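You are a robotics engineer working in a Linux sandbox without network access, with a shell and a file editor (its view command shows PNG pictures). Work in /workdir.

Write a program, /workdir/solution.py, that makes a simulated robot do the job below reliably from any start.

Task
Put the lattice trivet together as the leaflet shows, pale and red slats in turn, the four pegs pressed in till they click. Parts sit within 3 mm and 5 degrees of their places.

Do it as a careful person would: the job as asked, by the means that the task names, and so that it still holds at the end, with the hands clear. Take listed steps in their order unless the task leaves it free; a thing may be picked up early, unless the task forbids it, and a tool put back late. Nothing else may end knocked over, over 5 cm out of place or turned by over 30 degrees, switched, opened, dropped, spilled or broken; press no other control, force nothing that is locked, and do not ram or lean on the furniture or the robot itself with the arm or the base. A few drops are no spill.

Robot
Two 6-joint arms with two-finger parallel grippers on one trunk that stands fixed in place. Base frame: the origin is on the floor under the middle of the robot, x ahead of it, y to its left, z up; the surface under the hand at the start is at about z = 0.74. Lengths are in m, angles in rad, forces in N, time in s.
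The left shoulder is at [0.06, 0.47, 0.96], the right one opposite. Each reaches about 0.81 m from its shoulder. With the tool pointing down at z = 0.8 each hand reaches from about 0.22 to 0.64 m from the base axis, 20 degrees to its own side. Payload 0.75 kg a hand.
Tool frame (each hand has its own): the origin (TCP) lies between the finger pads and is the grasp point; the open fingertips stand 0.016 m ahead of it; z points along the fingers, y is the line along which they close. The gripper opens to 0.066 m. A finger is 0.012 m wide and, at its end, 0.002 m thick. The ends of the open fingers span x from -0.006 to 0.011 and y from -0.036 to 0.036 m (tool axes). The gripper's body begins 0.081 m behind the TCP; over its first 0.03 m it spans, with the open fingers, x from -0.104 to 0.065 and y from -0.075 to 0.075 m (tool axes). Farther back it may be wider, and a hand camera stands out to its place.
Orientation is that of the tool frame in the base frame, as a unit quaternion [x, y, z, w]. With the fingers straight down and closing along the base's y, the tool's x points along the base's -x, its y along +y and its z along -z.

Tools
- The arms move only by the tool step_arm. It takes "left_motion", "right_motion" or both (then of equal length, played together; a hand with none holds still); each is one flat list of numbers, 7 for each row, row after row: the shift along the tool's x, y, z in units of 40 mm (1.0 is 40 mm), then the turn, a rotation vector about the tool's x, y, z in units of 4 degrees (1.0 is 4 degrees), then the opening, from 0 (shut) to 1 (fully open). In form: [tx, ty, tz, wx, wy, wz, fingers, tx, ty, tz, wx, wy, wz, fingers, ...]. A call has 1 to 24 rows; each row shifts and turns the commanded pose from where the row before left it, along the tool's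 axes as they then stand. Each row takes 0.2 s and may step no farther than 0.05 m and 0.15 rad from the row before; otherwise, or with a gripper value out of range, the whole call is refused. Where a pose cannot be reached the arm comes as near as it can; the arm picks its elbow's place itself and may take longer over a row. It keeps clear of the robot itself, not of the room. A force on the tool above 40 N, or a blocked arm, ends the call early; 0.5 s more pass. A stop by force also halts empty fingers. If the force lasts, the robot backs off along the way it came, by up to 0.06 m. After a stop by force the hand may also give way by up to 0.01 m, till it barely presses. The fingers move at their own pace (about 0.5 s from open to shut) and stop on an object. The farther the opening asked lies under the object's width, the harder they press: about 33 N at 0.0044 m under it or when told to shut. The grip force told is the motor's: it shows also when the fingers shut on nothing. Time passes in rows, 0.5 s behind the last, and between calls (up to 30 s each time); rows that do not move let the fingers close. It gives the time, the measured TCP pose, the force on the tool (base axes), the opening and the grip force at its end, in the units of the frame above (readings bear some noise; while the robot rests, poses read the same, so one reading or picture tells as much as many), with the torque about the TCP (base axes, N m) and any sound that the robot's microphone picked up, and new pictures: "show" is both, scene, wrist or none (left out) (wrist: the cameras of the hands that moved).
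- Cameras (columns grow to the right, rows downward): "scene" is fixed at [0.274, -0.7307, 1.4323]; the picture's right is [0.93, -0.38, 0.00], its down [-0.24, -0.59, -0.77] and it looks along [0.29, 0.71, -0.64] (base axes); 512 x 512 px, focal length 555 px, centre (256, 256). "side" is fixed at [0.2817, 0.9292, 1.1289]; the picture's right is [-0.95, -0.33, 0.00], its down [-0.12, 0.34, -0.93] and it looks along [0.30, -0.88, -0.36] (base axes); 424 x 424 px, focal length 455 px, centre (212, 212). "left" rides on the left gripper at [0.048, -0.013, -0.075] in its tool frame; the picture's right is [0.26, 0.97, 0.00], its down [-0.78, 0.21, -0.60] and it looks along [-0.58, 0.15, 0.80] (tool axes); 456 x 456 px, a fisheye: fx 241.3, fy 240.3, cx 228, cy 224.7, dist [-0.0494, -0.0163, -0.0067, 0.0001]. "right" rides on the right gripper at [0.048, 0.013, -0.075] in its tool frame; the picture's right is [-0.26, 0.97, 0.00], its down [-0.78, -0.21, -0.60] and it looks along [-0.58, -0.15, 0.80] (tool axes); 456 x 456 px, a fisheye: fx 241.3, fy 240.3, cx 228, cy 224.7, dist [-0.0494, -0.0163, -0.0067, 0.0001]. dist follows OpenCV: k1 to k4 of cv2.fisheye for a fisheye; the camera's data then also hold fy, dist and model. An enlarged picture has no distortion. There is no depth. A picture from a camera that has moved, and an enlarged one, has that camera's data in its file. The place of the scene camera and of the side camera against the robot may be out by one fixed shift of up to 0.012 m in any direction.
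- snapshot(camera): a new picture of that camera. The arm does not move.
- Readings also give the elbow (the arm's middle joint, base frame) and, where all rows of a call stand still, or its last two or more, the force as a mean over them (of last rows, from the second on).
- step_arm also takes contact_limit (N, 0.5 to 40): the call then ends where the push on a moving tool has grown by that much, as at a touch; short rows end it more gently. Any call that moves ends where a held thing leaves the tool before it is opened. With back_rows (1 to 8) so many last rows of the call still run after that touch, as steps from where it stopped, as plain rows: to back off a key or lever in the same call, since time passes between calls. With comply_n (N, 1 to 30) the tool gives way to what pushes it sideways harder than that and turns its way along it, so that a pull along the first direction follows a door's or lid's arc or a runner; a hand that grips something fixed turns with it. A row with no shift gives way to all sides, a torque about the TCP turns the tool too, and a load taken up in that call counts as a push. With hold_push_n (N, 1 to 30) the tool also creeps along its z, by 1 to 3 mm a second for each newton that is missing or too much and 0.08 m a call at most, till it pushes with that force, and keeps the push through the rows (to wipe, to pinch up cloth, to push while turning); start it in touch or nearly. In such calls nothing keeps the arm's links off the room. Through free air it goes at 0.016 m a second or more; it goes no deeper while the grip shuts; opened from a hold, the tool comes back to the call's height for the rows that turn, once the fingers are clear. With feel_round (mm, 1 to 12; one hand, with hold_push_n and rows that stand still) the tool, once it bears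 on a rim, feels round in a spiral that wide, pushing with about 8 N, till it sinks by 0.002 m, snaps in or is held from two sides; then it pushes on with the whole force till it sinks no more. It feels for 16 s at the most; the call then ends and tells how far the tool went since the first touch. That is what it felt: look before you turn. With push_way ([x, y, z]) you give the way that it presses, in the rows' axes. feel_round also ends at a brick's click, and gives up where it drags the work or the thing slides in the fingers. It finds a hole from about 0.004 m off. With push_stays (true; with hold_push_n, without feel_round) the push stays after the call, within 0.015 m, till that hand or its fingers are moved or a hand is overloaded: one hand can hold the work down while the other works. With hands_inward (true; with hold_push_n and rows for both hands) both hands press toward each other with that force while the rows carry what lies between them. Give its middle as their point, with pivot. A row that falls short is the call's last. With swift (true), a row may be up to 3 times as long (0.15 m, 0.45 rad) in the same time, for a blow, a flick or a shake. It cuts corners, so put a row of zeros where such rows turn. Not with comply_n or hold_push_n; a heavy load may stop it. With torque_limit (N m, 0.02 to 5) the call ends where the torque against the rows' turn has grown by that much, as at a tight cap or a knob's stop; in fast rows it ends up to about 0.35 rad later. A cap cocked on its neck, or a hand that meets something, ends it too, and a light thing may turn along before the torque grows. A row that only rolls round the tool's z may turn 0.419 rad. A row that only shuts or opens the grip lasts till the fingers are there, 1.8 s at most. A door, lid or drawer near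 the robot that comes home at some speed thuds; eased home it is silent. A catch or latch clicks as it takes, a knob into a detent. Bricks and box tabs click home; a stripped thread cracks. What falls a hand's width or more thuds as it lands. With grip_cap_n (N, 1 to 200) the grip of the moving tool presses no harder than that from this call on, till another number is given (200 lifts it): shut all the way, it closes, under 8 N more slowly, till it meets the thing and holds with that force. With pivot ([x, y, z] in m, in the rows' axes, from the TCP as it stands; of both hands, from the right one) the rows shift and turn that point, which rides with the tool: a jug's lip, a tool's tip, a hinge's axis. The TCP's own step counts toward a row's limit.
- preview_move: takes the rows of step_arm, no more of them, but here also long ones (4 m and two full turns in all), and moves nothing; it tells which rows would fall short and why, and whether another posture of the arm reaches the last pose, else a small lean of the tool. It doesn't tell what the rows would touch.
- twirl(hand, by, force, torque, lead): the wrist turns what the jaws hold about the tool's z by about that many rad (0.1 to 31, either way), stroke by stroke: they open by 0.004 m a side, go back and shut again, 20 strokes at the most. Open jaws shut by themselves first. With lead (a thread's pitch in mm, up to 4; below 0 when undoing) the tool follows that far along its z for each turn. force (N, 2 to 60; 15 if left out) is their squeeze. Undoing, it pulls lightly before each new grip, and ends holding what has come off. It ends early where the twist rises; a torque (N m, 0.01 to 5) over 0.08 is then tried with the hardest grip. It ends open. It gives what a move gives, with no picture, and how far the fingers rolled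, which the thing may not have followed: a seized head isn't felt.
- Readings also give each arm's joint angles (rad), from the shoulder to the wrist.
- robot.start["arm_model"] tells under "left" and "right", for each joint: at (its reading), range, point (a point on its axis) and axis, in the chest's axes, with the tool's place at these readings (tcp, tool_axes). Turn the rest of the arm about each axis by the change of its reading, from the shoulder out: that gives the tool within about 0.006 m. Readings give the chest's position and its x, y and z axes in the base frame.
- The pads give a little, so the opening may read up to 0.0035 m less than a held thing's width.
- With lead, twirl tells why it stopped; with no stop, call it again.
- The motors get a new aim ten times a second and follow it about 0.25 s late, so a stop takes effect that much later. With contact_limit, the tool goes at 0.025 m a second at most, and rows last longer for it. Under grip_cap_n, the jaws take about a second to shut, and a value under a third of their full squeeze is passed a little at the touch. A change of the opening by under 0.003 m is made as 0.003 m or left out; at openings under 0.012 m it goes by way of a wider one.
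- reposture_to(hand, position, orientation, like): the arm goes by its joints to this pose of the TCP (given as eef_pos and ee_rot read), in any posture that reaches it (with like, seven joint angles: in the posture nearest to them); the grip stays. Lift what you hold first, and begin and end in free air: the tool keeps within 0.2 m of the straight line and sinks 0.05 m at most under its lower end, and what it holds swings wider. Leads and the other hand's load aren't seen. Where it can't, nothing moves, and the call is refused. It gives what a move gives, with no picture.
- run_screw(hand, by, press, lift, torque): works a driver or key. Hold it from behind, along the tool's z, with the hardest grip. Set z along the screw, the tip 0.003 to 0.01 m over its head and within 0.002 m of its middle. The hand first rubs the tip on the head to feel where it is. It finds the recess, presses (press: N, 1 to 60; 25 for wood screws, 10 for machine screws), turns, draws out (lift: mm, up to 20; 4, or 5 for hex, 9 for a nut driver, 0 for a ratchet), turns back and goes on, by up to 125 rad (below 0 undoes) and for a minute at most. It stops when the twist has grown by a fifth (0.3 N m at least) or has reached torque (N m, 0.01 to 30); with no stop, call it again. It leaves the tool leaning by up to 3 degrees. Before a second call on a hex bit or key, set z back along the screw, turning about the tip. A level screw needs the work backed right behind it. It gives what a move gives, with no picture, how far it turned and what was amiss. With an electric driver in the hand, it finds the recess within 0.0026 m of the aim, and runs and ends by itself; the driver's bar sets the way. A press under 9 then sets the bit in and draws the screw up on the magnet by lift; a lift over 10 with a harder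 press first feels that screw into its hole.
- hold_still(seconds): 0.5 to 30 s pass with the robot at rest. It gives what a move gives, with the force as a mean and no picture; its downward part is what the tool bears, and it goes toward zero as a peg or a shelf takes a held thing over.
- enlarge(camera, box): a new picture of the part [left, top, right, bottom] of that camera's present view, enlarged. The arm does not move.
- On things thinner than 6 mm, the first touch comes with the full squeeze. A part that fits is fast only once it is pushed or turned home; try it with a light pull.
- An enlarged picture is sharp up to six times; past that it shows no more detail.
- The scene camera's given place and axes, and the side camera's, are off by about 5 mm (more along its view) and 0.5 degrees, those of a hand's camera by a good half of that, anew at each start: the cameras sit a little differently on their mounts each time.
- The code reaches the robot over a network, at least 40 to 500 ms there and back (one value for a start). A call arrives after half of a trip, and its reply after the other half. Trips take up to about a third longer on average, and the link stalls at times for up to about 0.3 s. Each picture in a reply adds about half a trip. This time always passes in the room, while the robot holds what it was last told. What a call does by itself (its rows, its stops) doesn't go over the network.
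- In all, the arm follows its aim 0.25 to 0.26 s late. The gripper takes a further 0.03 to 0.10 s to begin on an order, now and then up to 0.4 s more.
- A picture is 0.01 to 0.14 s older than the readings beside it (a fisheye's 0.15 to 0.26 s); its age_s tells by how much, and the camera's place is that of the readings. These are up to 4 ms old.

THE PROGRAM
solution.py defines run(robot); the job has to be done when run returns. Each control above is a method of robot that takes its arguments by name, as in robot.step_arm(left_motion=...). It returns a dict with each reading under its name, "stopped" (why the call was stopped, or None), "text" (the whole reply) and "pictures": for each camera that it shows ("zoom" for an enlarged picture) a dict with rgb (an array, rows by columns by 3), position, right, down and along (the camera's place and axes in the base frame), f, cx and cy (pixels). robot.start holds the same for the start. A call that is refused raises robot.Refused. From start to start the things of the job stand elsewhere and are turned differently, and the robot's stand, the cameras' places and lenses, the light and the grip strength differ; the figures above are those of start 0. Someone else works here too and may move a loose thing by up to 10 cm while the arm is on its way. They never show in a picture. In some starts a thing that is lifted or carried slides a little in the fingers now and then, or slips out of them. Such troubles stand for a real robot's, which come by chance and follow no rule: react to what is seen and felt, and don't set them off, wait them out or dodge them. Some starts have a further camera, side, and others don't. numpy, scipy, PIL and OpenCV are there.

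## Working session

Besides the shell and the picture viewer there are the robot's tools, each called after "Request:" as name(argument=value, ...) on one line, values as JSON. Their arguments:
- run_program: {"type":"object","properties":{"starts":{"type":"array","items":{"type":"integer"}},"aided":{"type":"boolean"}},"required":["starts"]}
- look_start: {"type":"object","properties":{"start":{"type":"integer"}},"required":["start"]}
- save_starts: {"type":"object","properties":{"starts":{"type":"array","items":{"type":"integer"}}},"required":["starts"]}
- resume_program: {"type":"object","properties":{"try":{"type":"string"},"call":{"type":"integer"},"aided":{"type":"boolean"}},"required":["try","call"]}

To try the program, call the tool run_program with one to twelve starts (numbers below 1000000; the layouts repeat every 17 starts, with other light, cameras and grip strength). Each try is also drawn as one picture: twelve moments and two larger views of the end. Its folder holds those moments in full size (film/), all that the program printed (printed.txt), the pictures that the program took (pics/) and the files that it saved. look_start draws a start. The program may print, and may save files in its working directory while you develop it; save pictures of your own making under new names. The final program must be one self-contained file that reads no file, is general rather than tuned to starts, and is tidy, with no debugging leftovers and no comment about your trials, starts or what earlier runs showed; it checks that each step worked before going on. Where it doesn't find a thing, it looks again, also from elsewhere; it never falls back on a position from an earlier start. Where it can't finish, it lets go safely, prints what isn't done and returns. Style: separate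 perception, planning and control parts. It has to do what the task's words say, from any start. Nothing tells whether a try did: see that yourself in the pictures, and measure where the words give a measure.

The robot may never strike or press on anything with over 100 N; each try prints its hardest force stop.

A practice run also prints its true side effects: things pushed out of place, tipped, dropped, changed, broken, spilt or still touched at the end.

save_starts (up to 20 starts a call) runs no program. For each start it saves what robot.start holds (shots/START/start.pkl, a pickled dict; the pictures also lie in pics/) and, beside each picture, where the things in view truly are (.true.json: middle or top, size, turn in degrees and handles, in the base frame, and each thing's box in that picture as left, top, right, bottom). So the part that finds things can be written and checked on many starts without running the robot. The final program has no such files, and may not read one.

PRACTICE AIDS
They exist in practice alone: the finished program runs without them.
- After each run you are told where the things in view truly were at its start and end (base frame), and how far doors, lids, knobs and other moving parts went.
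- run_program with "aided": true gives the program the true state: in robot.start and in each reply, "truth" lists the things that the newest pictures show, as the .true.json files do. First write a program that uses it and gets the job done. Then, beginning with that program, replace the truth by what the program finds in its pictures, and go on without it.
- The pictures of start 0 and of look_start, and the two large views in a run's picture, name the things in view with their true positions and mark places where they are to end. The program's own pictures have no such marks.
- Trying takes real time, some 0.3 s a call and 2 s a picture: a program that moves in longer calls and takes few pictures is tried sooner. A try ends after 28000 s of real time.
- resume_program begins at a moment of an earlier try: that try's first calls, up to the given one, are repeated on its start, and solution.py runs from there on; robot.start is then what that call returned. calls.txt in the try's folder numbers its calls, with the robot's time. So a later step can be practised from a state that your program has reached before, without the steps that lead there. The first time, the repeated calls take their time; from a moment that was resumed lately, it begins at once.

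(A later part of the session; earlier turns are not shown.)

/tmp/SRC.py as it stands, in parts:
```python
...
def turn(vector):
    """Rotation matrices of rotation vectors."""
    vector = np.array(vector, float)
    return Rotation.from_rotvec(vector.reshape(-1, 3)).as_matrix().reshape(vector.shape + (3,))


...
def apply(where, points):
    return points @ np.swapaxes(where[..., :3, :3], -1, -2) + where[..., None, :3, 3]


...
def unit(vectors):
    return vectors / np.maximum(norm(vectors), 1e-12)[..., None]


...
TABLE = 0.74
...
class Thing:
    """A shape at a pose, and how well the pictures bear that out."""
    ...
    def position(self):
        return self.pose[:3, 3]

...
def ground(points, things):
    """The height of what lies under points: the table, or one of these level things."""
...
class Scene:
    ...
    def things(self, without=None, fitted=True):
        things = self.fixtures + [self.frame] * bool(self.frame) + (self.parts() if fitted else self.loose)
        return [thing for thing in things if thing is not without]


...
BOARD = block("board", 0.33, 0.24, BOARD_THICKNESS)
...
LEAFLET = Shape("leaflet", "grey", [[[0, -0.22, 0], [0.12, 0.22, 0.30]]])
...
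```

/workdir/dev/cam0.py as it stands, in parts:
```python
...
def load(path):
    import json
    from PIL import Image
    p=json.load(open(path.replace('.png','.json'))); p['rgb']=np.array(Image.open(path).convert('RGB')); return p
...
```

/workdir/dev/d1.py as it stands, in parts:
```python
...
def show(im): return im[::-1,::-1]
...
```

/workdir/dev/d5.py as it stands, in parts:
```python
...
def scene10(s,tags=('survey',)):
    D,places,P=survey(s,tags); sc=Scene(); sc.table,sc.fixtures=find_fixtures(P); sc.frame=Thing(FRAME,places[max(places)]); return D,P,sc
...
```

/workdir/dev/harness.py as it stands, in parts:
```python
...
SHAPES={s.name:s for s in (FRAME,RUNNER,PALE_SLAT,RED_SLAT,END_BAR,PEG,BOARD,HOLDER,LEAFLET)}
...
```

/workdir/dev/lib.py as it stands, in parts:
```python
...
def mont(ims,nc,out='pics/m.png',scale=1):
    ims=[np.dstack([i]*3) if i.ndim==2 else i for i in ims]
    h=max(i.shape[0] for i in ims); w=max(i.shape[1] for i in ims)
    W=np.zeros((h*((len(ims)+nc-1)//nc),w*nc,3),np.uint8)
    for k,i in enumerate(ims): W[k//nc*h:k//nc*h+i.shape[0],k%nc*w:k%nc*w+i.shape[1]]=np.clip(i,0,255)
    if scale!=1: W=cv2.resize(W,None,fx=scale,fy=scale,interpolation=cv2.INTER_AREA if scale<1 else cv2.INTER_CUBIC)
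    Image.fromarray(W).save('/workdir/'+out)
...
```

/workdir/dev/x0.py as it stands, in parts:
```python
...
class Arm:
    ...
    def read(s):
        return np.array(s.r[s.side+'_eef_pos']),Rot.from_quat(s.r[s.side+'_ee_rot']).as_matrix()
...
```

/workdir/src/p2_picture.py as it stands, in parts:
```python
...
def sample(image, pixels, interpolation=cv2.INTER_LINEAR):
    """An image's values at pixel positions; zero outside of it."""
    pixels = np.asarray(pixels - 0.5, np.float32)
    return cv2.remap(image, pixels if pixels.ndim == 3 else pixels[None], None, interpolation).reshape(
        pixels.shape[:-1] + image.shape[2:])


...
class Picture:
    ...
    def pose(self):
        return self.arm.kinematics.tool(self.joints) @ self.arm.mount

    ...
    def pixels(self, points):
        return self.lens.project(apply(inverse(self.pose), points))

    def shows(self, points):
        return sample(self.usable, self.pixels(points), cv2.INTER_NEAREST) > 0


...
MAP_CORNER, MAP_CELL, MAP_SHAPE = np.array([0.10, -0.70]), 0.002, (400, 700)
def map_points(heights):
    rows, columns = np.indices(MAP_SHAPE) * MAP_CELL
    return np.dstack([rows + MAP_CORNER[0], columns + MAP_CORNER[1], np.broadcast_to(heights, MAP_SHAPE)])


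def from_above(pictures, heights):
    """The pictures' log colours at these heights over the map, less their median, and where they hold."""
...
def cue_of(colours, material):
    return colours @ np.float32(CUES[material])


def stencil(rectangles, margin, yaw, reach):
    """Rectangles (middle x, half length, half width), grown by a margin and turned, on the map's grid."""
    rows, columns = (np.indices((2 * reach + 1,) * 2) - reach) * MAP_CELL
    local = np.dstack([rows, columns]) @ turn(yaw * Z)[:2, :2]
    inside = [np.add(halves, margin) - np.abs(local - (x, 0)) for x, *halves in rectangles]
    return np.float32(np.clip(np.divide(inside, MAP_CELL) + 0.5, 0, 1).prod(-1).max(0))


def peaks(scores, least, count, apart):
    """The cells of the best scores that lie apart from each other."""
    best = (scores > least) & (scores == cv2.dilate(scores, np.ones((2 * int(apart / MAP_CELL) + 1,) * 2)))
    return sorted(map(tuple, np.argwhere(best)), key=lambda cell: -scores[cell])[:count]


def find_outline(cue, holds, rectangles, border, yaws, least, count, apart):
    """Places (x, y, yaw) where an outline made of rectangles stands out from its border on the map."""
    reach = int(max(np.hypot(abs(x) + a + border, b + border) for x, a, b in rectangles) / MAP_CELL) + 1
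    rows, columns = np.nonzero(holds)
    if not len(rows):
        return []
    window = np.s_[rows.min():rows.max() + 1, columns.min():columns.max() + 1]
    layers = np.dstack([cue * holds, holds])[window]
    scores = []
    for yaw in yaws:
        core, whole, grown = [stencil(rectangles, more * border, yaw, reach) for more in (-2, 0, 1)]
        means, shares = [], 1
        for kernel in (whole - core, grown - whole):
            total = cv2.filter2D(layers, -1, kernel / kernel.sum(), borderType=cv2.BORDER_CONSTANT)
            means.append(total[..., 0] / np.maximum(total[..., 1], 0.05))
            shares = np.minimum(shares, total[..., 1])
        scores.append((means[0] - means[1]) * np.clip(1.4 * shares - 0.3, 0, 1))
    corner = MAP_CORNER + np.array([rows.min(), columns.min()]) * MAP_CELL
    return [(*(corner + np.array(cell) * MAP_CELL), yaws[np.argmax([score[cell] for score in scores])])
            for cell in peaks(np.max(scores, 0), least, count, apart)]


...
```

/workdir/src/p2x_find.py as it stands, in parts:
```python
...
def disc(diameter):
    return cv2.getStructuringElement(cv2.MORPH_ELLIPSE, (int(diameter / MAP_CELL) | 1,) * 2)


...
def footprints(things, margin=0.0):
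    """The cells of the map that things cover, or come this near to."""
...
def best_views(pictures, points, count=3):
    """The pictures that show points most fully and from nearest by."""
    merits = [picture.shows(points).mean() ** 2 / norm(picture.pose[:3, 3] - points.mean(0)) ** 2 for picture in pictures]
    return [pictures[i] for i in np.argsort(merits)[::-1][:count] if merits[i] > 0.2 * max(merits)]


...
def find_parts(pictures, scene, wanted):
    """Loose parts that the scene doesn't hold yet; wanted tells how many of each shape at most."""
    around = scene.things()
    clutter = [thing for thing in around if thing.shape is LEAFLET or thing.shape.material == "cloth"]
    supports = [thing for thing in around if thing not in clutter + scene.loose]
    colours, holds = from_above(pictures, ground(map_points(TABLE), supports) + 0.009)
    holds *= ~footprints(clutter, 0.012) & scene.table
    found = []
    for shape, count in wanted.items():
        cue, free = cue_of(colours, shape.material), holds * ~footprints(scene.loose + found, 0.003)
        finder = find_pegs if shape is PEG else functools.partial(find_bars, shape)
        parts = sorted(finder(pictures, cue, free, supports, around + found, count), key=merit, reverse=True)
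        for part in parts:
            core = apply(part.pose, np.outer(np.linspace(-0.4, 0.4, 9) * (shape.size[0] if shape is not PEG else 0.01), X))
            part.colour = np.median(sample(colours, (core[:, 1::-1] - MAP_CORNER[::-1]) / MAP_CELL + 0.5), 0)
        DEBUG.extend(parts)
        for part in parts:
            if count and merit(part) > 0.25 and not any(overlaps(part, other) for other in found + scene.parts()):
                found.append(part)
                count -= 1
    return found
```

```bash
cd /workdir; for f in harness truth setup r6 r7 d1 d5 d7 lib; do echo "### $f"; cat dev/$f.py; done; cat build.py
```

```text
### harness
import pickle,sys,time,os
np.set_printoptions(precision=1,suppress=True,linewidth=200)
NOTES=open('notes.txt','a'); COUNT=[0]; SHOTS=[0]; TRUTH={}
def draw(p,things,scale=1,around=()):
    im=cv2.resize(p.rgb,None,fx=scale,fy=scale,interpolation=cv2.INTER_CUBIC).copy()
    for t in things:
        e=EdgeSamples(p,t.shape,t.pose,around)
        for (u,v),pol in zip(e.pixels*scale,e.polarity): im[max(0,int(v-.5)):int(v+1.5),max(0,int(u-.5)):int(u+1.5)]=(0,160,255) if pol else (0,255,0)
    return im
def pack(p): return dict(side=p.arm.side,joints=p.joints,data=p.data,kin=p.arm.kinematics.__dict__,mount=p.arm.mount,gap=p.arm.gap)
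def note(*a,picture=None,things=()):
    tag=''
    if picture is not None:
        SHOTS[0]+=1; tag=f'[n{SHOTS[0]:03d}]'
        cv2.imwrite(f'n{SHOTS[0]:03d}.png',draw(picture,things,2)[...,::-1])
        pickle.dump(dict(pack(picture),things=[(t.shape.name,t.pose) for t in things]),open(f'n{SHOTS[0]:03d}.pkl','wb'))
    print(f'#{COUNT[0]}',tag,*[f'{x:.3f}' if isinstance(x,float) else x for x in a],file=NOTES,flush=True)
_call=Link.call
def _counted(self,control,**kw):
    COUNT[0]+=1; r=_call(self,control,**kw)
    if r.get('truth'): TRUTH['last']=r['truth']
    if r.get('stopped') or 'click' in r['text'] or 'thud' in r['text']: note('   reply',r['stopped'],[l for l in r['text'].split('\n') if 'click' in l or 'thud' in l][:2])
    return r
Link.call=_counted
SHAPES={s.name:s for s in (FRAME,RUNNER,PALE_SLAT,RED_SLAT,END_BAR,PEG,BOARD,HOLDER,LEAFLET)}
def dump_thing(t): return (t.shape.name if SHAPES.get(t.shape.name) is t.shape else (t.shape.name,t.shape.size),t.pose)
def load_thing(d): return Thing(SHAPES[d[0]],d[1]) if isinstance(d[0],str) else Thing(block(d[0][0],*d[0][1]),d[1])
def checkpoint(h,name):
    sc=h.scene
    st=dict(count=COUNT[0],shots=SHOTS[0],table=sc.table,frame=sc.frame.pose,fixtures=[dump_thing(t) for t in sc.fixtures],loose=[dump_thing(t) for t in sc.loose],fitted={k:dump_thing(t) for k,t in sc.fitted.items()},
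        arms=[dict({k:v for k,v in a.__dict__.items() if k not in('link','kinematics','nominal','lens','load')},kin=a.kinematics.__dict__,lens=a.lens.__dict__,load=a.load and dump_thing(a.load)) for a in h.arms],reply={k:v for k,v in h.link.reply.items() if k!='pictures'})
    pickle.dump(st,open(f'cp_{COUNT[0]}.pkl','wb')); note('== checkpoint',name)
def restore(robot,path):
    st=pickle.load(open(path,'rb')); h=Hands.__new__(Hands); h.link=Link(robot); h.scene=sc=Scene(); COUNT[0]=st['count']; SHOTS[0]=st['shots']; h.arms=[]
    sc.table=st['table']; sc.frame=Thing(FRAME,st['frame']); sc.fixtures=[load_thing(t) for t in st['fixtures']]; sc.loose=[load_thing(t) for t in st['loose']]; sc.fitted={k:load_thing(t) for k,t in st['fitted'].items()}
    for d in st['arms']:
        a=Arm.__new__(Arm); a.__dict__.update(d); a.link=h.link; a.nominal=Kinematics(a.side); a.kinematics=Kinematics(a.side); a.kinematics.__dict__.update(d['kin']); del a.kin
        a.lens=Lens.__new__(Lens); a.lens.__dict__.update(d['lens']); a.load=d['load'] and load_thing(d['load']); a.trim=getattr(a,'trim',np.zeros(6)); h.arms.append(a)
    return h
MOVES=open('moves.pkl','ab')
_follow=Arm.follow
def _logged(self,path,pace=FAST,**kw):
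    kw['pace']=pace
    d=dict(n=COUNT[0],side=self.side,q0=self.joints,c0=self.command,w0=self.ways,trim=self.trim.copy(),path=np.array(path),kw=kw,load=self.load and self.load.shape.name)
    done=_follow(self,path,**kw); d.update(q1=self.joints,c1=self.command,w1=self.ways,done=done,force=self.force,err=twist_of(inverse(self.kinematics.tool(path[-1]))@self.tool),t=self.link.reply['clock'])
    pickle.dump(d,MOVES); MOVES.flush(); return done
Arm.follow=_logged
### truth
SH={'long dark runner':RUNNER,'pale slat':PALE_SLAT,'red slat':RED_SLAT,'end bar':END_BAR,'brass peg':PEG}
def truth_scene(truth):
    sc=Scene(); xs=map_points(0)
    for t in truth:
        n=t['name']; c=np.array(t['centre']) if 'centre' in t else None
        if n=='trivet frame': sc.frame=Thing(FRAME,flat_pose(*c[:2],.765,t['yaw']*DEG))
        elif 'board' in n:
            w=flat_pose(*c[:2],.74,t['yaw']*DEG+np.pi/2); sc.fixtures.append(blk('board',w,(.33,.24,.01)))
            if 'runner' in n: sc.fixtures.append(blk('holder',w@shift([-.005,.098,.01]),(.2,.03,.028))); bx=c[0]; mid=c[1]-.297
            else: bx=c[0]; mid=c[1]+.297
        elif n in SH:
            sh=SH[n]; yaw=t['yaw']*DEG+(np.pi/2 if n=='end bar' else 0); w=flat_pose(*c,yaw)
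            if sh is PEG: w=w@spin(Y,t['tilt']*DEG)@shift([0,0,.0125])
            elif t['tilt']>60: w=w@spin(X,t['tilt']*DEG)
            sc.loose.append(Thing(sh,w))
    names=[t['name'] for t in truth]
    if 'runner board' not in names:
        w=flat_pose(bx,mid+.297,.74,0); sc.fixtures+=[blk('board',w,(.33,.24,.01)),blk('holder',w@shift([-.005,.098,.01]),(.2,.03,.028))]
    if 'slat board' not in names: sc.fixtures.append(blk('board',flat_pose(bx,mid-.297,.74,0),(.33,.24,.01)))
    sc.fixtures+=[blk('leaflet',flat_pose(bx+.265,mid,.74,0),(.193,.42,.265)),blk('cloth',flat_pose(.695,.567,.74,0),(.17,.175,.035)),blk('cloth',flat_pose(.675,-.545,.74,0),(.17,.17,.07))]
    sc.table=(xs[...,0]>bx-.33)&(np.abs(xs[...,1])<.62)
    return sc
def blk(n,w,size): return Thing(block(n,*size),w)
### setup
def align(f,ref):
    if f.pose[:3,0]@ref[:3,0]<0:
        A=np.diag([-1,-1,1,-1,-1,1.]); f.pose=f.pose@spin(Z,np.pi); f.information=A@f.information@A
    return f
def sight(h,S,stay,n,calibrated):
    pics={}
    for a in h.arms:
        pics[a]=[]
        for k in range(n):
            az=k*2.4+stay; p=h.view(a,apply(h.scene.frame.pose,FRAME.edges[::12,:3]),[.17,.25,.2,.28][k%4],np.array([.5*np.cos(az),.5*np.sin(az),.866]),calibrated)
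            if p: pics[a].append(p)
        if not calibrated: a.mount=locate_camera(a,pics[a])
        for p in pics[a]:
            f=find_frame(p)
            if f: S.append(Sighting(p,align(f,h.scene.frame.pose),stay))
    places,mis=calibrate(h.arms,S); note('cal',mis); h.scene.frame.pose=places[stay]
def setup(robot):
    h=Hands(robot); th={}
    for t in robot.start['truth']: th[(t['name'],tuple(t['centre']))]=t
    h.scene=sc=truth_scene(list(th.values())); f0=sc.frame.pose
    for a in h.arms: a.reposture(rest_posture(a))
    S=[]; sight(h,S,0,5,False); note('gauge',twist_of(inverse(f0)@sc.frame.pose)*1000)
    for k in range(4):
        c,st=plan_drags(h.arms,sc.frame.pose,STEPS,room_map(sc.table,sc.fixtures+sc.loose))[0]
        note('drags',c,len(st))
        if not st: break
        arm,tools=plan_stroke(h.arms,st[0],sc); want=stroke_places(st[0]); note('stroke',arm.side,st[0][0],want[0,:2,3]*1000,yaw_of(want[0])/DEG,want[-1,:2,3]*1000,yaw_of(want[-1])/DEG)
        h.drag(arm,tools)
        f=align(find_frame(h.view(arm,apply(sc.frame.pose,FRAME.edges[::12,:3]),.22)),sc.frame.pose); sc.frame.pose=f.pose
        note('after',f.pose[:2,3]*1000,yaw_of(f.pose)/DEG)
    sight(h,S,1,3,True)
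    checkpoint(h,'frame')
    return h
### r6
def off(f,seat):
    sy=seat@f.shape.symmetries; d=inverse(sy)@f.pose; k=np.argmin(norm(rotvec(d))); return twist_of(d[k])*1000
def result(h,arm,step):
    sc=h.scene; p=arm.picture(); shape=STEPS[step][0]; seat=sc.frame.pose@STEPS[step][1]; t=sc.fitted.pop(step)
    f=fit_edges([p],Thing(shape,seat),4,(.004,.004,.05,.005,.005,.0005),sc.things(),by_material=False); sc.fitted[step]=t
    note('result',off(f,seat),f.match,f.seen,picture=p,things=[f])
def run(robot):
    h=restore(robot,'/workdir/runs/027_start1/cp_216.pkl'); sc=h.scene
    for steps in ([6,7],[8,9]):
        while steps:
            arm,part,grasp,width=plan_pick(h.arms,sc,steps)
            try: h.pick(arm,part,grasp,width)
            except Trouble as e:
                note('trouble',e); arm.load=None; arm.grip(.066)
                if part not in sc.loose: sc.loose.append(part)
                continue
            step=h.fit(arm,steps); steps.remove(step); result(h,arm,step)
        checkpoint(h,'group')
### r7
def plan_press(arms,scene,step):
    top=(scene.frame.pose@STEPS[step][1]@shift(.006*Z))[:3,3]
    heading,lean,roll=combinations(np.arange(24)*15,np.arange(0,61,10),np.arange(12)*30)
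    tools=shift(top)@spin(Z,heading*DEG)@spin(Y,lean*DEG)@DOWN@spin(Z,roll*DEG)@shift(-FINGERTIP)
    opts=[]
    for arm in arms:
        costs=strain(arm,tools)+(lean*DEG)**2+.02*np.abs(arm.kinematics.joints(tools)-arm.joints).sum(1)
        costs[np.isfinite(costs)]+=np.where(hand_clearance(shift(.005*Z)@tools[np.isfinite(costs)],0,[t for t in scene.things() if t.shape is not PEG])>.008,0,np.inf)
        opts.append((costs.min(),arm,tools[np.argmin(costs)]))
    return min(opts,key=lambda o:o[0])
def press(h,step):
    c,arm,tool=plan_press(h.arms,h.scene,step); note('press',c,arm.side,np.arccos(-tool[2,2])/DEG)
    arm.opening=1; h.hover(arm,shift(.05*Z)@tool); before=h.scene.frame.pose
    p=arm.picture(); t=h.scene.fitted.pop(step); h.check_frame(p)
    f=fit_edges([p],Thing(PEG,release_place(h.scene,step)),8,(.02,.02,.02,.001,.001,.006),h.scene.things()); h.scene.fitted[step]=t
    note('peg',twist_of(inverse(h.scene.frame.pose@STEPS[step][1])@f.pose)*1000,f.score,f.match,picture=p,things=[f])
    tool=h.scene.frame.pose@inverse(before)@tool
    arm.opening=0; arm.line(shift(.02*Z)@tool); arm.line(shift(-.002*Z)@tool,SLOW,contact_limit=6)
    note('touch',(arm.tool-tool)[:3,3]*1000,arm.force,arm.gap)
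    for k in range(7):
        done=arm.slide(np.array([[0,0,-.002]])); note('push',k,(arm.tool-tool)[:3,3]*1000,arm.force,h.link.reply.get('sound'))
        if not done or 'click' in h.link.reply['text']: note(h.link.reply['text'],list(h.link.reply)); break
    arm.line(shift(.05*Z)@tool); arm.grip(.066)
    p=arm.picture(); t=h.scene.fitted.pop(step)
    f=fit_edges([p],Thing(PEG,h.scene.frame.pose@STEPS[step][1]),8,(.02,.02,.02,.001,.001,.006),h.scene.things()); h.scene.fitted[step]=t
    note('peg',twist_of(inverse(h.scene.frame.pose@STEPS[step][1])@f.pose)*1000,f.score,f.match,picture=p,things=[f])
def run(robot):
    h=restore(robot,'/workdir/runs/029_start1/cp_311.pkl'); sc=h.scene; steps=[10,11,12,13]
    for k in range(2):
        arm,part,grasp,width=plan_pick(h.arms,sc,steps); note('plan',arm.side,part.position*1000,width,np.arccos(-(part.pose@grasp)[2,2])/DEG)
        h.pick(arm,part,grasp,width)
        for j in range(3):
            if np.isfinite(plan_fitting(arm,sc,steps)[0]): break
            arm=h.hand_over(arm,steps)
        step=h.fit(arm,steps); steps.remove(step); checkpoint(h,'in')
        press(h,step); checkpoint(h,'pressed')
### d1
from lib import *
def survey(s,tags=('survey',)):
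    D,arms,places=load_cal(s); out=[]
    for d in D['log']:
        if d['tag'].split()[0] in tags:
            a=arms[d['side']]; a.link.reply=d['r']
            out.append(Picture(FakeArm(dict(side=a.side,joints=a.joints,mount=a.mount,gap=a.gap,kin=a.kinematics.__dict__,data=d['pic'])),d['pic']))
    return D,places,out
def show(im): return im[::-1,::-1]
if __name__=='__main__':
    ims=[]
    for s in map(int,sys.argv[1:]):
        D,places,P=survey(s); L=[from_above(p,p.rgb.astype(np.float32),.745) for p in P]
        A=np.array([np.where(h[...,None]>0,i,np.nan) for i,h in L]); ims.append(show(np.nan_to_num(np.nanmedian(A,0))))
    mont(ims,2,scale=.85)
### d5
from d1 import *
VERBOSE[0]=False
WANT={RUNNER:3,RED_SLAT:2,END_BAR:2,PALE_SLAT:3,PEG:4}
def scene10(s,tags=('survey',)):
    D,places,P=survey(s,tags); sc=Scene(); sc.table,sc.fixtures=find_fixtures(P); sc.frame=Thing(FRAME,places[max(places)]); return D,P,sc
def centre(f): return f.position-(.0125*f.pose[:3,2] if f.shape is PEG else 0)
def report(s,D,sc,F):
    T=list({(t['name'],tuple(t['centre'])):t for t in D['truth'] if t['name'] in SH}.values()); used=set(); out=[]
    for t in T:
        c=[f for f in F if f.shape is SH[t['name']] and norm(centre(f)-t['centre'])<.02]
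        if not c: out.append(f"MISS {t['name']} {t['centre']} {t['tilt']}"); continue
        f=max(c,key=merit); used|={id(x) for x in c}; tilt=np.arccos(f.pose[2,2])/DEG
        if f.shape is END_BAR: tilt=min(tilt,180-tilt)
        e=(centre(f)-t['centre'])*1000
        out.append(f"{f.shape.name[:3]}{f.score*100:.0f}/{f.match*100:.0f}"+(f" z{e[2]:.0f}" if abs(e[2])>2 else '')+(f" xy{norm(e[:2]):.0f}" if norm(e[:2])>9 else '')+(f" T{tilt:.0f}/{t['tilt']}" if abs(tilt-t['tilt'])>4 else ''))
    print(s,'; '.join(out)); print('     false',' '.join(f"{f.shape.name[:3]}{f.score*100:.0f}/{f.match*100:.0f}@{f.position[0]*100:.0f},{f.position[1]*100:.0f}" for f in sorted(F,key=merit)[::-1] if id(f) not in used and merit(f)>.12),flush=True)
if __name__=='__main__':
    for s in list(map(int,sys.argv[1:])) or S10:
        D,P,sc=scene10(s); t0=time.time(); F=find_parts(P,sc,WANT); report(s,D,sc,F)
### d7
from d5 import *
for s in map(int,sys.argv[1:]):
    D,P,sc=scene10(s); DEBUG.clear(); F=find_parts(P,sc,WANT); report(s,D,sc,F)
    T=[t for t in D['truth'] if t['name'] in SH]
    pickle.dump([(f.shape.name,f.pose,f.score,f.match,f.colour,min((norm(centre(f)-t['centre']) for t in T if SH[t['name']] is f.shape))) for f in DEBUG],open(f'/tmp/det{s}.pkl','wb'))
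### lib
import sys,pickle,glob,time; sys.path.insert(0,'/workdir')
import build
def note(*a,**k):
    if VERBOSE[0]: print(*a)
VERBOSE=[True]
open('/tmp/SRC.py','w').write(build.source()); exec(compile(build.source(),'/tmp/SRC.py','exec'))
from PIL import Image
np.set_printoptions(precision=2,suppress=True,linewidth=200)
def mont(ims,nc,out='pics/m.png',scale=1):
    ims=[np.dstack([i]*3) if i.ndim==2 else i for i in ims]
    h=max(i.shape[0] for i in ims); w=max(i.shape[1] for i in ims)
    W=np.zeros((h*((len(ims)+nc-1)//nc),w*nc,3),np.uint8)
    for k,i in enumerate(ims): W[k//nc*h:k//nc*h+i.shape[0],k%nc*w:k%nc*w+i.shape[1]]=np.clip(i,0,255)
    if scale!=1: W=cv2.resize(W,None,fx=scale,fy=scale,interpolation=cv2.INTER_AREA if scale<1 else cv2.INTER_CUBIC)
    Image.fromarray(W).save('/workdir/'+out)
S10=[0,2,3,4,6,7,9,13,15,16]
def d10(s): return pickle.load(open(f'/workdir/runs/010_start{s}/log.pkl','rb'))
class FakeRobot: pass
def fake_arms(s):
    R=FakeRobot(); R.start=pickle.load(open(f'/workdir/shots/{s}/start.pkl','rb'))
    return {k:Arm(Link(R),k) for k in('left','right')}
def pic_of(arms,d,cal=True):
    a=arms[d['side']]; a.link.reply=d['r']; return Picture(a,d['pic'],cal)
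def draw(p,things,scale=1,around=(),im=None):
    im=cv2.resize(p.rgb if im is None else im,None,fx=scale,fy=scale,interpolation=cv2.INTER_CUBIC).copy()
    for t in things:
        e=EdgeSamples(p,t.shape,t.pose,around)
        for (u,v),pol in zip(e.pixels*scale,e.polarity): im[max(0,int(v-.5)):int(v+1.5),max(0,int(u-.5)):int(u+1.5)]=(0,0,255) if pol else (0,200,0)
    return im
def align(where,ref):
    return where@spin(Z,np.pi) if where[:3,0]@ref[:3,0]<0 else where
def cal10(s,D=None,verbose=False,only=None):
    D=D or d10(s); arms=fake_arms(s); F=pickle.load(open('/workdir/dev/frames10.pkl','rb'))[s]; S=[]; ref=None
    for k,a in arms.items(): a.mount=locate_camera(a,[pic_of(arms,d,False) for d in D['log'] if d['side']==k][:9])
    for k,side,q,T,info,sc,seen in F:
        if only and not only(k,side): continue
        p=pic_of(arms,D['log'][k],False); w=p.pose@T
        if norm(w[:2,3]-[.5,0])>.2: continue
        if ref is None: ref=w
        if w[:3,0]@ref[:3,0]<0:
            w=w@spin(Z,np.pi); A=np.diag([-1,-1,1,-1,-1,1.]); info=A@info@A
        f=Thing(FRAME,w); f.information=info
        S.append(Sighting(p,f,int(s==3 and np.linalg.norm(w[:2,3]-[.517,-.034])<.045)))
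    t=time.time(); places,mis=calibrate(list(arms.values()),S)
    if verbose:
        tf=[t for t in D['truth'] if 'frame' in t['name']][0]
        print(s,round(time.time()-t,2),'frame err',(places[0][:2,3]-tf['centre'][:2])*1000,round(wrap(yaw_of(places[0])-tf['yaw']*DEG,np.pi)/DEG,1),'mis',np.round(mis).astype(int))
        for a in arms.values(): print('   ',np.r_[a.kinematics.offsets,twist_of(inverse(a.nominal.base)@a.kinematics.base),twist_of(inverse(a.nominal.hand)@a.kinematics.hand)].__mul__(1000).round(1))
        E=np.array([twist_of(inverse(places[x.stay])@x.pose) for x,m in zip(S,mis) if m<6]); print('    rms',E.std(0)*1000)
    return D,arms,places,S
SH={'long dark runner':RUNNER,'pale slat':PALE_SLAT,'red slat':RED_SLAT,'end bar':END_BAR,'brass peg':PEG}
def true_things(truth,only_flat=True):
    out=[]
    for t in truth:
        if t['name'] in SH and (not only_flat or (t['tilt']==0 and t['name']!='brass peg')):
            x=Thing(SH[t['name']],flat_pose(*t['centre'],t['yaw']*DEG+(np.pi/2 if t['name']=='end bar' else 0))); x.tilt=t['tilt']; out.append(x)
    return out
def load_cal(s):
    arms=fake_arms(s); c,places=pickle.load(open('/workdir/dev/cal10.pkl','rb'))[s]
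    for k,a in arms.items(): a.kinematics.__dict__; a.kinematics=Kinematics(k); a.kinematics.__dict__.update(c[k][0]); a.mount=c[k][1]
    return d10(s),arms,places
exec(open('/workdir/dev/truth.py').read())
import json
def shot_truth(s):
    th={}
    for f in glob.glob(f'/workdir/shots/{s}/pics/*.true.json'):
        for t in json.load(open(f))['things']: th[(t['name'],tuple(t['centre']))]=t
    return list(th.values())
def top_view(sc,extra=(),scale=1):
    im=np.dstack([sc.table*60]*3).astype(np.uint8).copy()
    col={'dark':(150,90,60),'pale':(255,255,200),'red':(255,0,0),'brass':(255,220,0),'grey':(100,200,255),'wood':(120,120,120)}
    for t in sc.things()+list(extra):
        c=(t.points[:,1::-1]-MAP_CORNER[::-1])/MAP_CELL
        cv2.polylines(im,[cv2.convexHull(np.round(c).astype(np.int32))],True,col[t.shape.material])
    return im[::-1,::-1][30:370,70:630].copy()
SHAPES={s.name:s for s in (FRAME,RUNNER,PALE_SLAT,RED_SLAT,END_BAR,PEG,BOARD,HOLDER,LEAFLET)}
class FakeArm:
    def __init__(s,d):
        s.side,s.joints,s.mount,s.gap=d['side'],d['joints'],d['mount'],d['gap']; s.kinematics=Kinematics(s.side); s.kinematics.__dict__.update(d['kin']); s.tool=s.kinematics.tool(s.joints); s.lens=Lens(d['data'])
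def unpack(d): return Picture(FakeArm(d),d['data'])
def noted(run,n):
    d=pickle.load(open(glob.glob(f'/workdir/runs/{run}/n{n:03d}.pkl')[0],'rb'))
    return unpack(d),[Thing(SHAPES[k],w) for k,w in d['things'] if k in SHAPES]
def moves(run):
    out=[]
    with open(glob.glob(f'/workdir/runs/{run}/moves.pkl')[0],'rb') as f:
        try:
            while True: out.append(pickle.load(f))
        except EOFError: return out
import sys,glob
parts=sorted(glob.glob('/workdir/src/p*.py'))
def source(): return ''.join(open(f).read() for f in parts)
if __name__=='__main__':
    s=source()
    for f in sys.argv[1:]: s+='\n\n'+open(f).read()
    open('/workdir/solution.py','w').write(s.rstrip('\n')+'\n')
```

```bash
cd /workdir/dev; cat > d8.py <<'E'
from d5 import *
ims=[]
for s in map(int,sys.argv[1:]):
    D,P,sc=scene10(s); sup=[t for t in sc.things() if t.shape.material!='cloth' and t.shape is not LEAFLET]
    col,holds=from_above(P,ground(map_points(TABLE),sup)+.014)
    b=[t for t in sc.fixtures if t.shape is BOARD and t.position[1]<0][0]; r,c=((b.position[:2]-MAP_CORNER)/MAP_CELL).astype(int); w=np.s_[r-95:r+95,c-75:c+75]
    ims+=[show(np.exp(col[w])*150),show((cue_of(col,'pale')[w]+.15)*600),show(((col[...,2]-col[...,0])[w]+.2)*600)]
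mont(ims,9,scale=1.2)
E
python3 d8.py 0 2 4 7 13 16
```

```text
(no output)
```

View /workdir/pics/m.png

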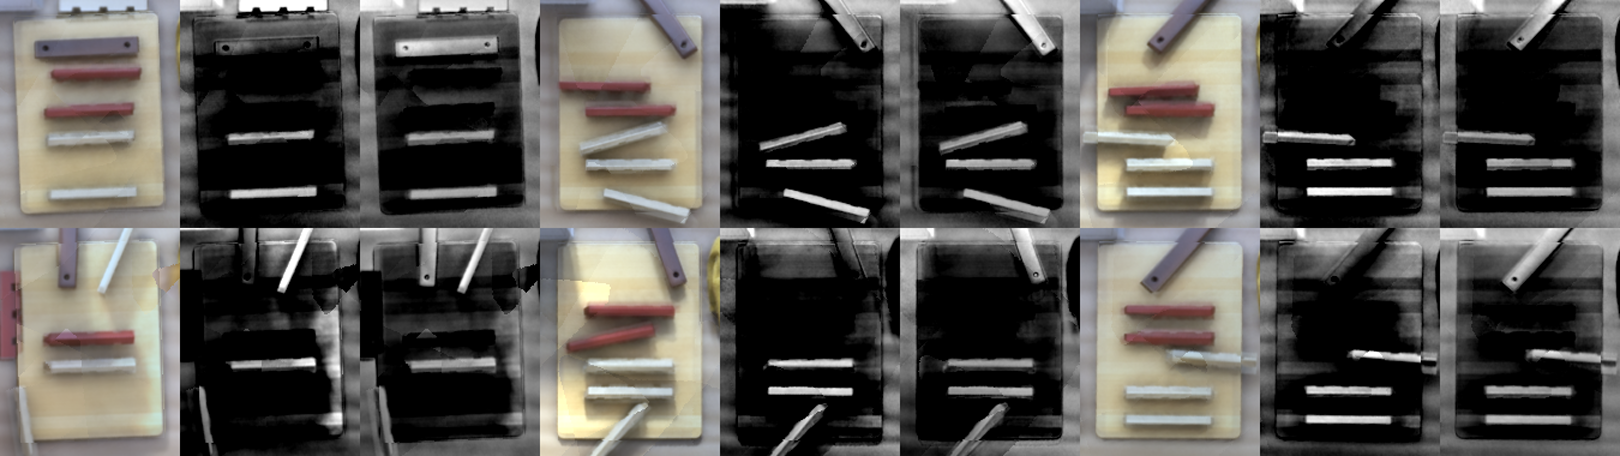

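```bash
cd /workdir; python3 - <<'E'
import re
p='src/p2_picture.py'; s=open(p).read()
old=s[s.index("def stencil("):s.index("def peaks(")]
new='''def stencil(rectangles, border, yaw, reach):
    """Kernels for an outline of rectangles (middle x, half length, half width): its rim, and its border on each side."""
    rows, columns = (np.indices((2 * reach + 1,) * 2) - reach) * MAP_CELL
    local = np.dstack([rows, columns]) @ turn(yaw * Z)[:2, :2]
    inside = np.array([np.subtract(halves, np.abs(local - (x, 0))) for x, *halves in rectangles])
    core, whole, grown = [np.clip((inside + more * border) / MAP_CELL + 0.5, 0, 1).prod(-1).max(0) for more in (-2, 0, 1)]
    kernels = [whole - core, (grown - whole) * (local[..., 1] > 0), (grown - whole) * (local[..., 1] < 0)]
    return [np.float32(kernel / kernel.sum()) for kernel in kernels]


'''
s=s.replace(old,new)
old=s[s.index("    for yaw in yaws:\n        core, whole, grown"):s.index("    corner = MAP_CORNER + np.array([rows.min()")]
new='''    for yaw in yaws:
        totals = np.array([cv2.filter2D(layers, -1, kernel, borderType=cv2.BORDER_CONSTANT)
                           for kernel in stencil(rectangles, border, yaw, reach)])
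        (rim, left, right), shares = totals[..., 0] / np.maximum(totals[..., 1], 0.05), totals[..., 1]
        beside = (left * shares[1] + right * shares[2]) / np.maximum(shares[1] + shares[2], 0.05)
        uneven = 0.4 * np.abs(left - right) * np.minimum(shares[1], shares[2])
        scores.append((rim - beside - uneven) * np.clip(1.4 * np.minimum(shares[0], shares[1:].mean(0)) - 0.3, 0, 1))
'''
s=s.replace(old,new); open(p,'w').write(s)
p='src/p2x_find.py'; s=open(p).read()
s=s.replace("colours, holds = from_above(pictures, ground(map_points(TABLE), supports) + 0.009)","""heights = ground(map_points(TABLE), supports)
    boards = cv2.dilate(np.float32(ground(map_points(TABLE), [t for t in supports if t.shape is BOARD])), disc(0.06))
    colours, holds = from_above(pictures, np.maximum(heights, cv2.blur(boards, (25, 25))) + 0.010)""")
open(p,'w').write(s)
E
cd dev; (python3 d7.py 0 2 3 4 6 > /tmp/a.txt 2>&1 &) ; python3 d7.py 7 9 13 15 16 > /tmp/b.txt 2>&1; sleep 8; cat /tmp/a.txt /tmp/b.txt
```

```text
0 run94/71; run92/65; run97/69; pal87/77; red94/77; MISS pale slat [0.727, -0.32, 0.746] 90; MISS red slat [0.61, -0.308, 0.763] 0; pal86/78; end93/71 z-4; end90/86; peg85/74; peg65/63 z5 T47/0; peg62/56 z9 xy14 T175/78; MISS brass peg [0.676, 0.434, 0.747] 78
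     false pal72/63@42,-2 peg63/56@64,5 red59/54@53,34
2 run87/62 xy10; run97/66 xy10; run95/66 xy10; pal80/61 z5 xy9; red86/75 z3 xy10; pal85/69 z3; red88/71 z3 xy10; pal86/72 z4 xy10; end91/80 xy12; end76/82 xy13; peg83/77; peg85/74 z-5 T4/0; peg63/68 xy15; MISS brass peg [0.683, 0.447, 0.757] 79
     false peg45/69@63,13
3 run95/71; run93/61; run95/65; pal93/79; red82/71; pal77/70; MISS red slat [0.694, -0.263, 0.763] 0; pal81/77; end85/63; end82/81; peg84/65; peg81/66 z-3; peg55/60; peg70/54 T86/79
     false red66/56@67,-27
4 run81/67; run90/63; run93/71; pal83/70; red81/70; pal88/73; red84/70; pal86/72; end91/72; end71/77; peg62/64 z-4 T86/99; peg60/69 T73/79; peg88/73; peg80/67
     false 
6 run66/75; run95/65; run98/69; pal88/77; red96/80; pal90/81; red94/79; pal86/77; end95/84; end75/80; peg55/64; peg60/68; peg81/73; peg60/59
     false 
7 run91/67; run96/68; run97/79; pal88/80; red95/80; MISS pale slat [0.378, -0.28, 0.763] 0; red81/73; pal87/82; end94/81; end96/89; peg72/67; peg80/68; peg76/65; peg62/68
     false 
9 run86/66; run96/68; run98/69; pal74/65 z2; red80/72; pal85/72; red92/67; pal96/82; end95/71 T5/0; end73/73; peg62/59; peg58/66; peg60/60 z10 xy16 T176/78; peg69/64
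     false 
13 run86/67; run97/67; run97/73; pal83/76; red89/77; pal86/81; red88/70; pal80/70; end89/72; end81/75; peg83/71 T71/76; peg68/66; MISS brass peg [0.675, 0.393, 0.757] 79; peg81/66
     false peg61/66@67,-8
15 run96/78; run96/72; run95/69; pal95/72; red78/78; pal89/78; red93/81; pal83/74; end90/69; end95/90; peg65/52 z13 xy13 T174/78; peg58/67; MISS brass peg [0.731, 0.387, 0.757] 79; peg57/64 xy9
     false peg64/53@70,-0
16 run88/66; run92/63; run95/67; pal78/67; red89/70; pal88/79; red89/72; pal65/71; end93/71; end90/84; peg80/66 T69/62; peg70/67; peg82/79; peg64/74
     false 
```

```bash
cd /workdir/dev; cat > d9.py <<'E'
from d5 import *
np.set_printoptions(precision=2,suppress=True,linewidth=220)
def uvm(c): return np.stack([c[...,0]-c[...,1],c[...,1]-c[...,2],c.mean(-1)],-1)
for s in S10:
    D,P,sc=scene10(s); bare=sc.table&~footprints(sc.things(),.03); pts=map_points(TABLE)[bare][::7]; W={}
    for p in P:
        ok=p.shows(pts)&(unit(p.pose[:3,3]-pts)[:,2]>.6); W.setdefault(p.arm.side,[]).append(np.median(sample(p.log,p.pixels(pts[ok])),0))
    print(s,*[f"{k} {uvm(np.median(v,0))} sd {uvm(np.array(v)).std(0)}" for k,v in W.items()])
    out={}
    for name,w,score,match,col,d in pickle.load(open(f'/tmp/det{s}.pkl','rb')):
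        if score*match<.3: continue
        t=Thing(SHAPES[name],w); core=apply(w,np.outer(np.linspace(-0.4,0.4,9)*(t.shape.size[0] if name!='peg' else 0.01),X))
        cs=np.vstack([(sample(p.log,p.pixels(core))-np.median(W[p.arm.side],0))[p.shows(core)] for p in best_views(P,t.points)])
        out.setdefault((name,d<.02),[]).append(uvm(np.median(cs,0)))
    pickle.dump(out,open(f'/tmp/col{s}.pkl','wb'))
A={}
for s in S10:
    for k,v in pickle.load(open(f'/tmp/col{s}.pkl','rb')).items(): A.setdefault(k,[]).extend(v)
for k in sorted(A):
    v=np.array(A[k]); print(k,len(v),v.min(0),np.median(v,0),v.max(0)) if k[1] or len(v)>12 else print(k,*v)
E
python3 d9.py
```

```text
0 left [0.19 0.32 4.89] sd [0.01 0.   0.04] right [0.18 0.31 4.95] sd [0.   0.   0.08]
2 left [0.25 0.36 4.93] sd [0.01 0.01 0.04] right [0.18 0.29 4.91] sd [0.   0.   0.04]
3 left [0.25 0.4  4.95] sd [0.01 0.   0.1 ] right [0.26 0.4  5.08] sd [0.01 0.01 0.08]
4 left [0.21 0.36 4.98] sd [0.   0.01 0.01] right [0.24 0.39 4.91] sd [0.01 0.02 0.1 ]
6 left [0.2  0.31 4.81] sd [0.01 0.01 0.04] right [0.24 0.33 4.91] sd [0.01 0.03 0.18]
7 left [0.25 0.42 4.93] sd [0.   0.01 0.05] right [0.21 0.38 5.02] sd [0.01 0.01 0.11]
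9 left [0.16 0.32 4.88] sd [0.01 0.01 0.05] right [0.22 0.3  4.92] sd [0.01 0.01 0.08]
13 left [0.22 0.38 4.96] sd [0.01 0.01 0.08] right [0.22 0.38 4.98] sd [0.   0.01 0.02]
15 left [0.19 0.39 4.97] sd [0.   0.01 0.06] right [0.23 0.4  4.8 ] sd [0.01 0.02 0.1 ]
16 left [0.17 0.26 5.15] sd [0.   0.01 0.04] right [0.14 0.28 5.13] sd [0.   0.01 0.05]
('end bar', np.False_) [ 0.06  0.07 -0.72] [ 0.03 -0.01 -0.78] [ 0.02 -0.03 -0.39] [ 0.05  0.03 -0.36] [ 0.05 -0.   -0.33] [ 0.48 -0.09 -0.65] [ 0.56 -0.07 -0.56] [ 0.02 -0.02 -0.78] [ 0.01 -0.02 -0.78]
('end bar', np.True_) 20 [-0.12 -0.29 -0.63] [ 0.03 -0.17 -0.36] [ 0.14 -0.08  0.03]
('pale slat', np.False_) [-0.12 -0.21  0.11] [-0.22  0.07  0.32] [-0.01 -0.    0.19] [-0.01  0.12  0.25] [-0.03  0.02  0.12] [-0.06 -0.02  0.09]
('pale slat', np.True_) 29 [-0.17 -0.1   0.04] [-0.07 -0.03  0.23] [-0.01  0.06  0.51]
('peg', np.False_) [ 0.03 -0.02 -0.34] [0.   0.06 0.13] [ 0.11  0.02 -0.66] [ 0.12  0.15 -0.97] [-0.03 -0.07 -0.67] [ 0.11  0.12 -0.96] [ 0.12  0.13 -1.31]
('peg', np.True_) 61 [-0.05  0.04 -0.93] [ 0.11  0.58 -0.47] [0.23 0.88 0.19]
('red slat', np.False_) 19 [-0.06 -0.24 -0.68] [ 0.04 -0.14 -0.44] [ 0.55 -0.06  0.03]
('red slat', np.True_) 18 [ 0.38 -0.12 -1.1 ] [ 0.58 -0.04 -0.58] [ 0.68  0.18 -0.45]
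('runner', np.False_) [ 0.06 -0.05 -0.92] [ 0.08 -0.05 -0.93] [ 0.11 -0.05 -1.18] [ 0.14  0.04 -1.07]
('runner', np.True_) 30 [ 0.03 -0.21 -1.18] [ 0.1  -0.06 -0.74] [ 0.17  0.16 -0.42]
```

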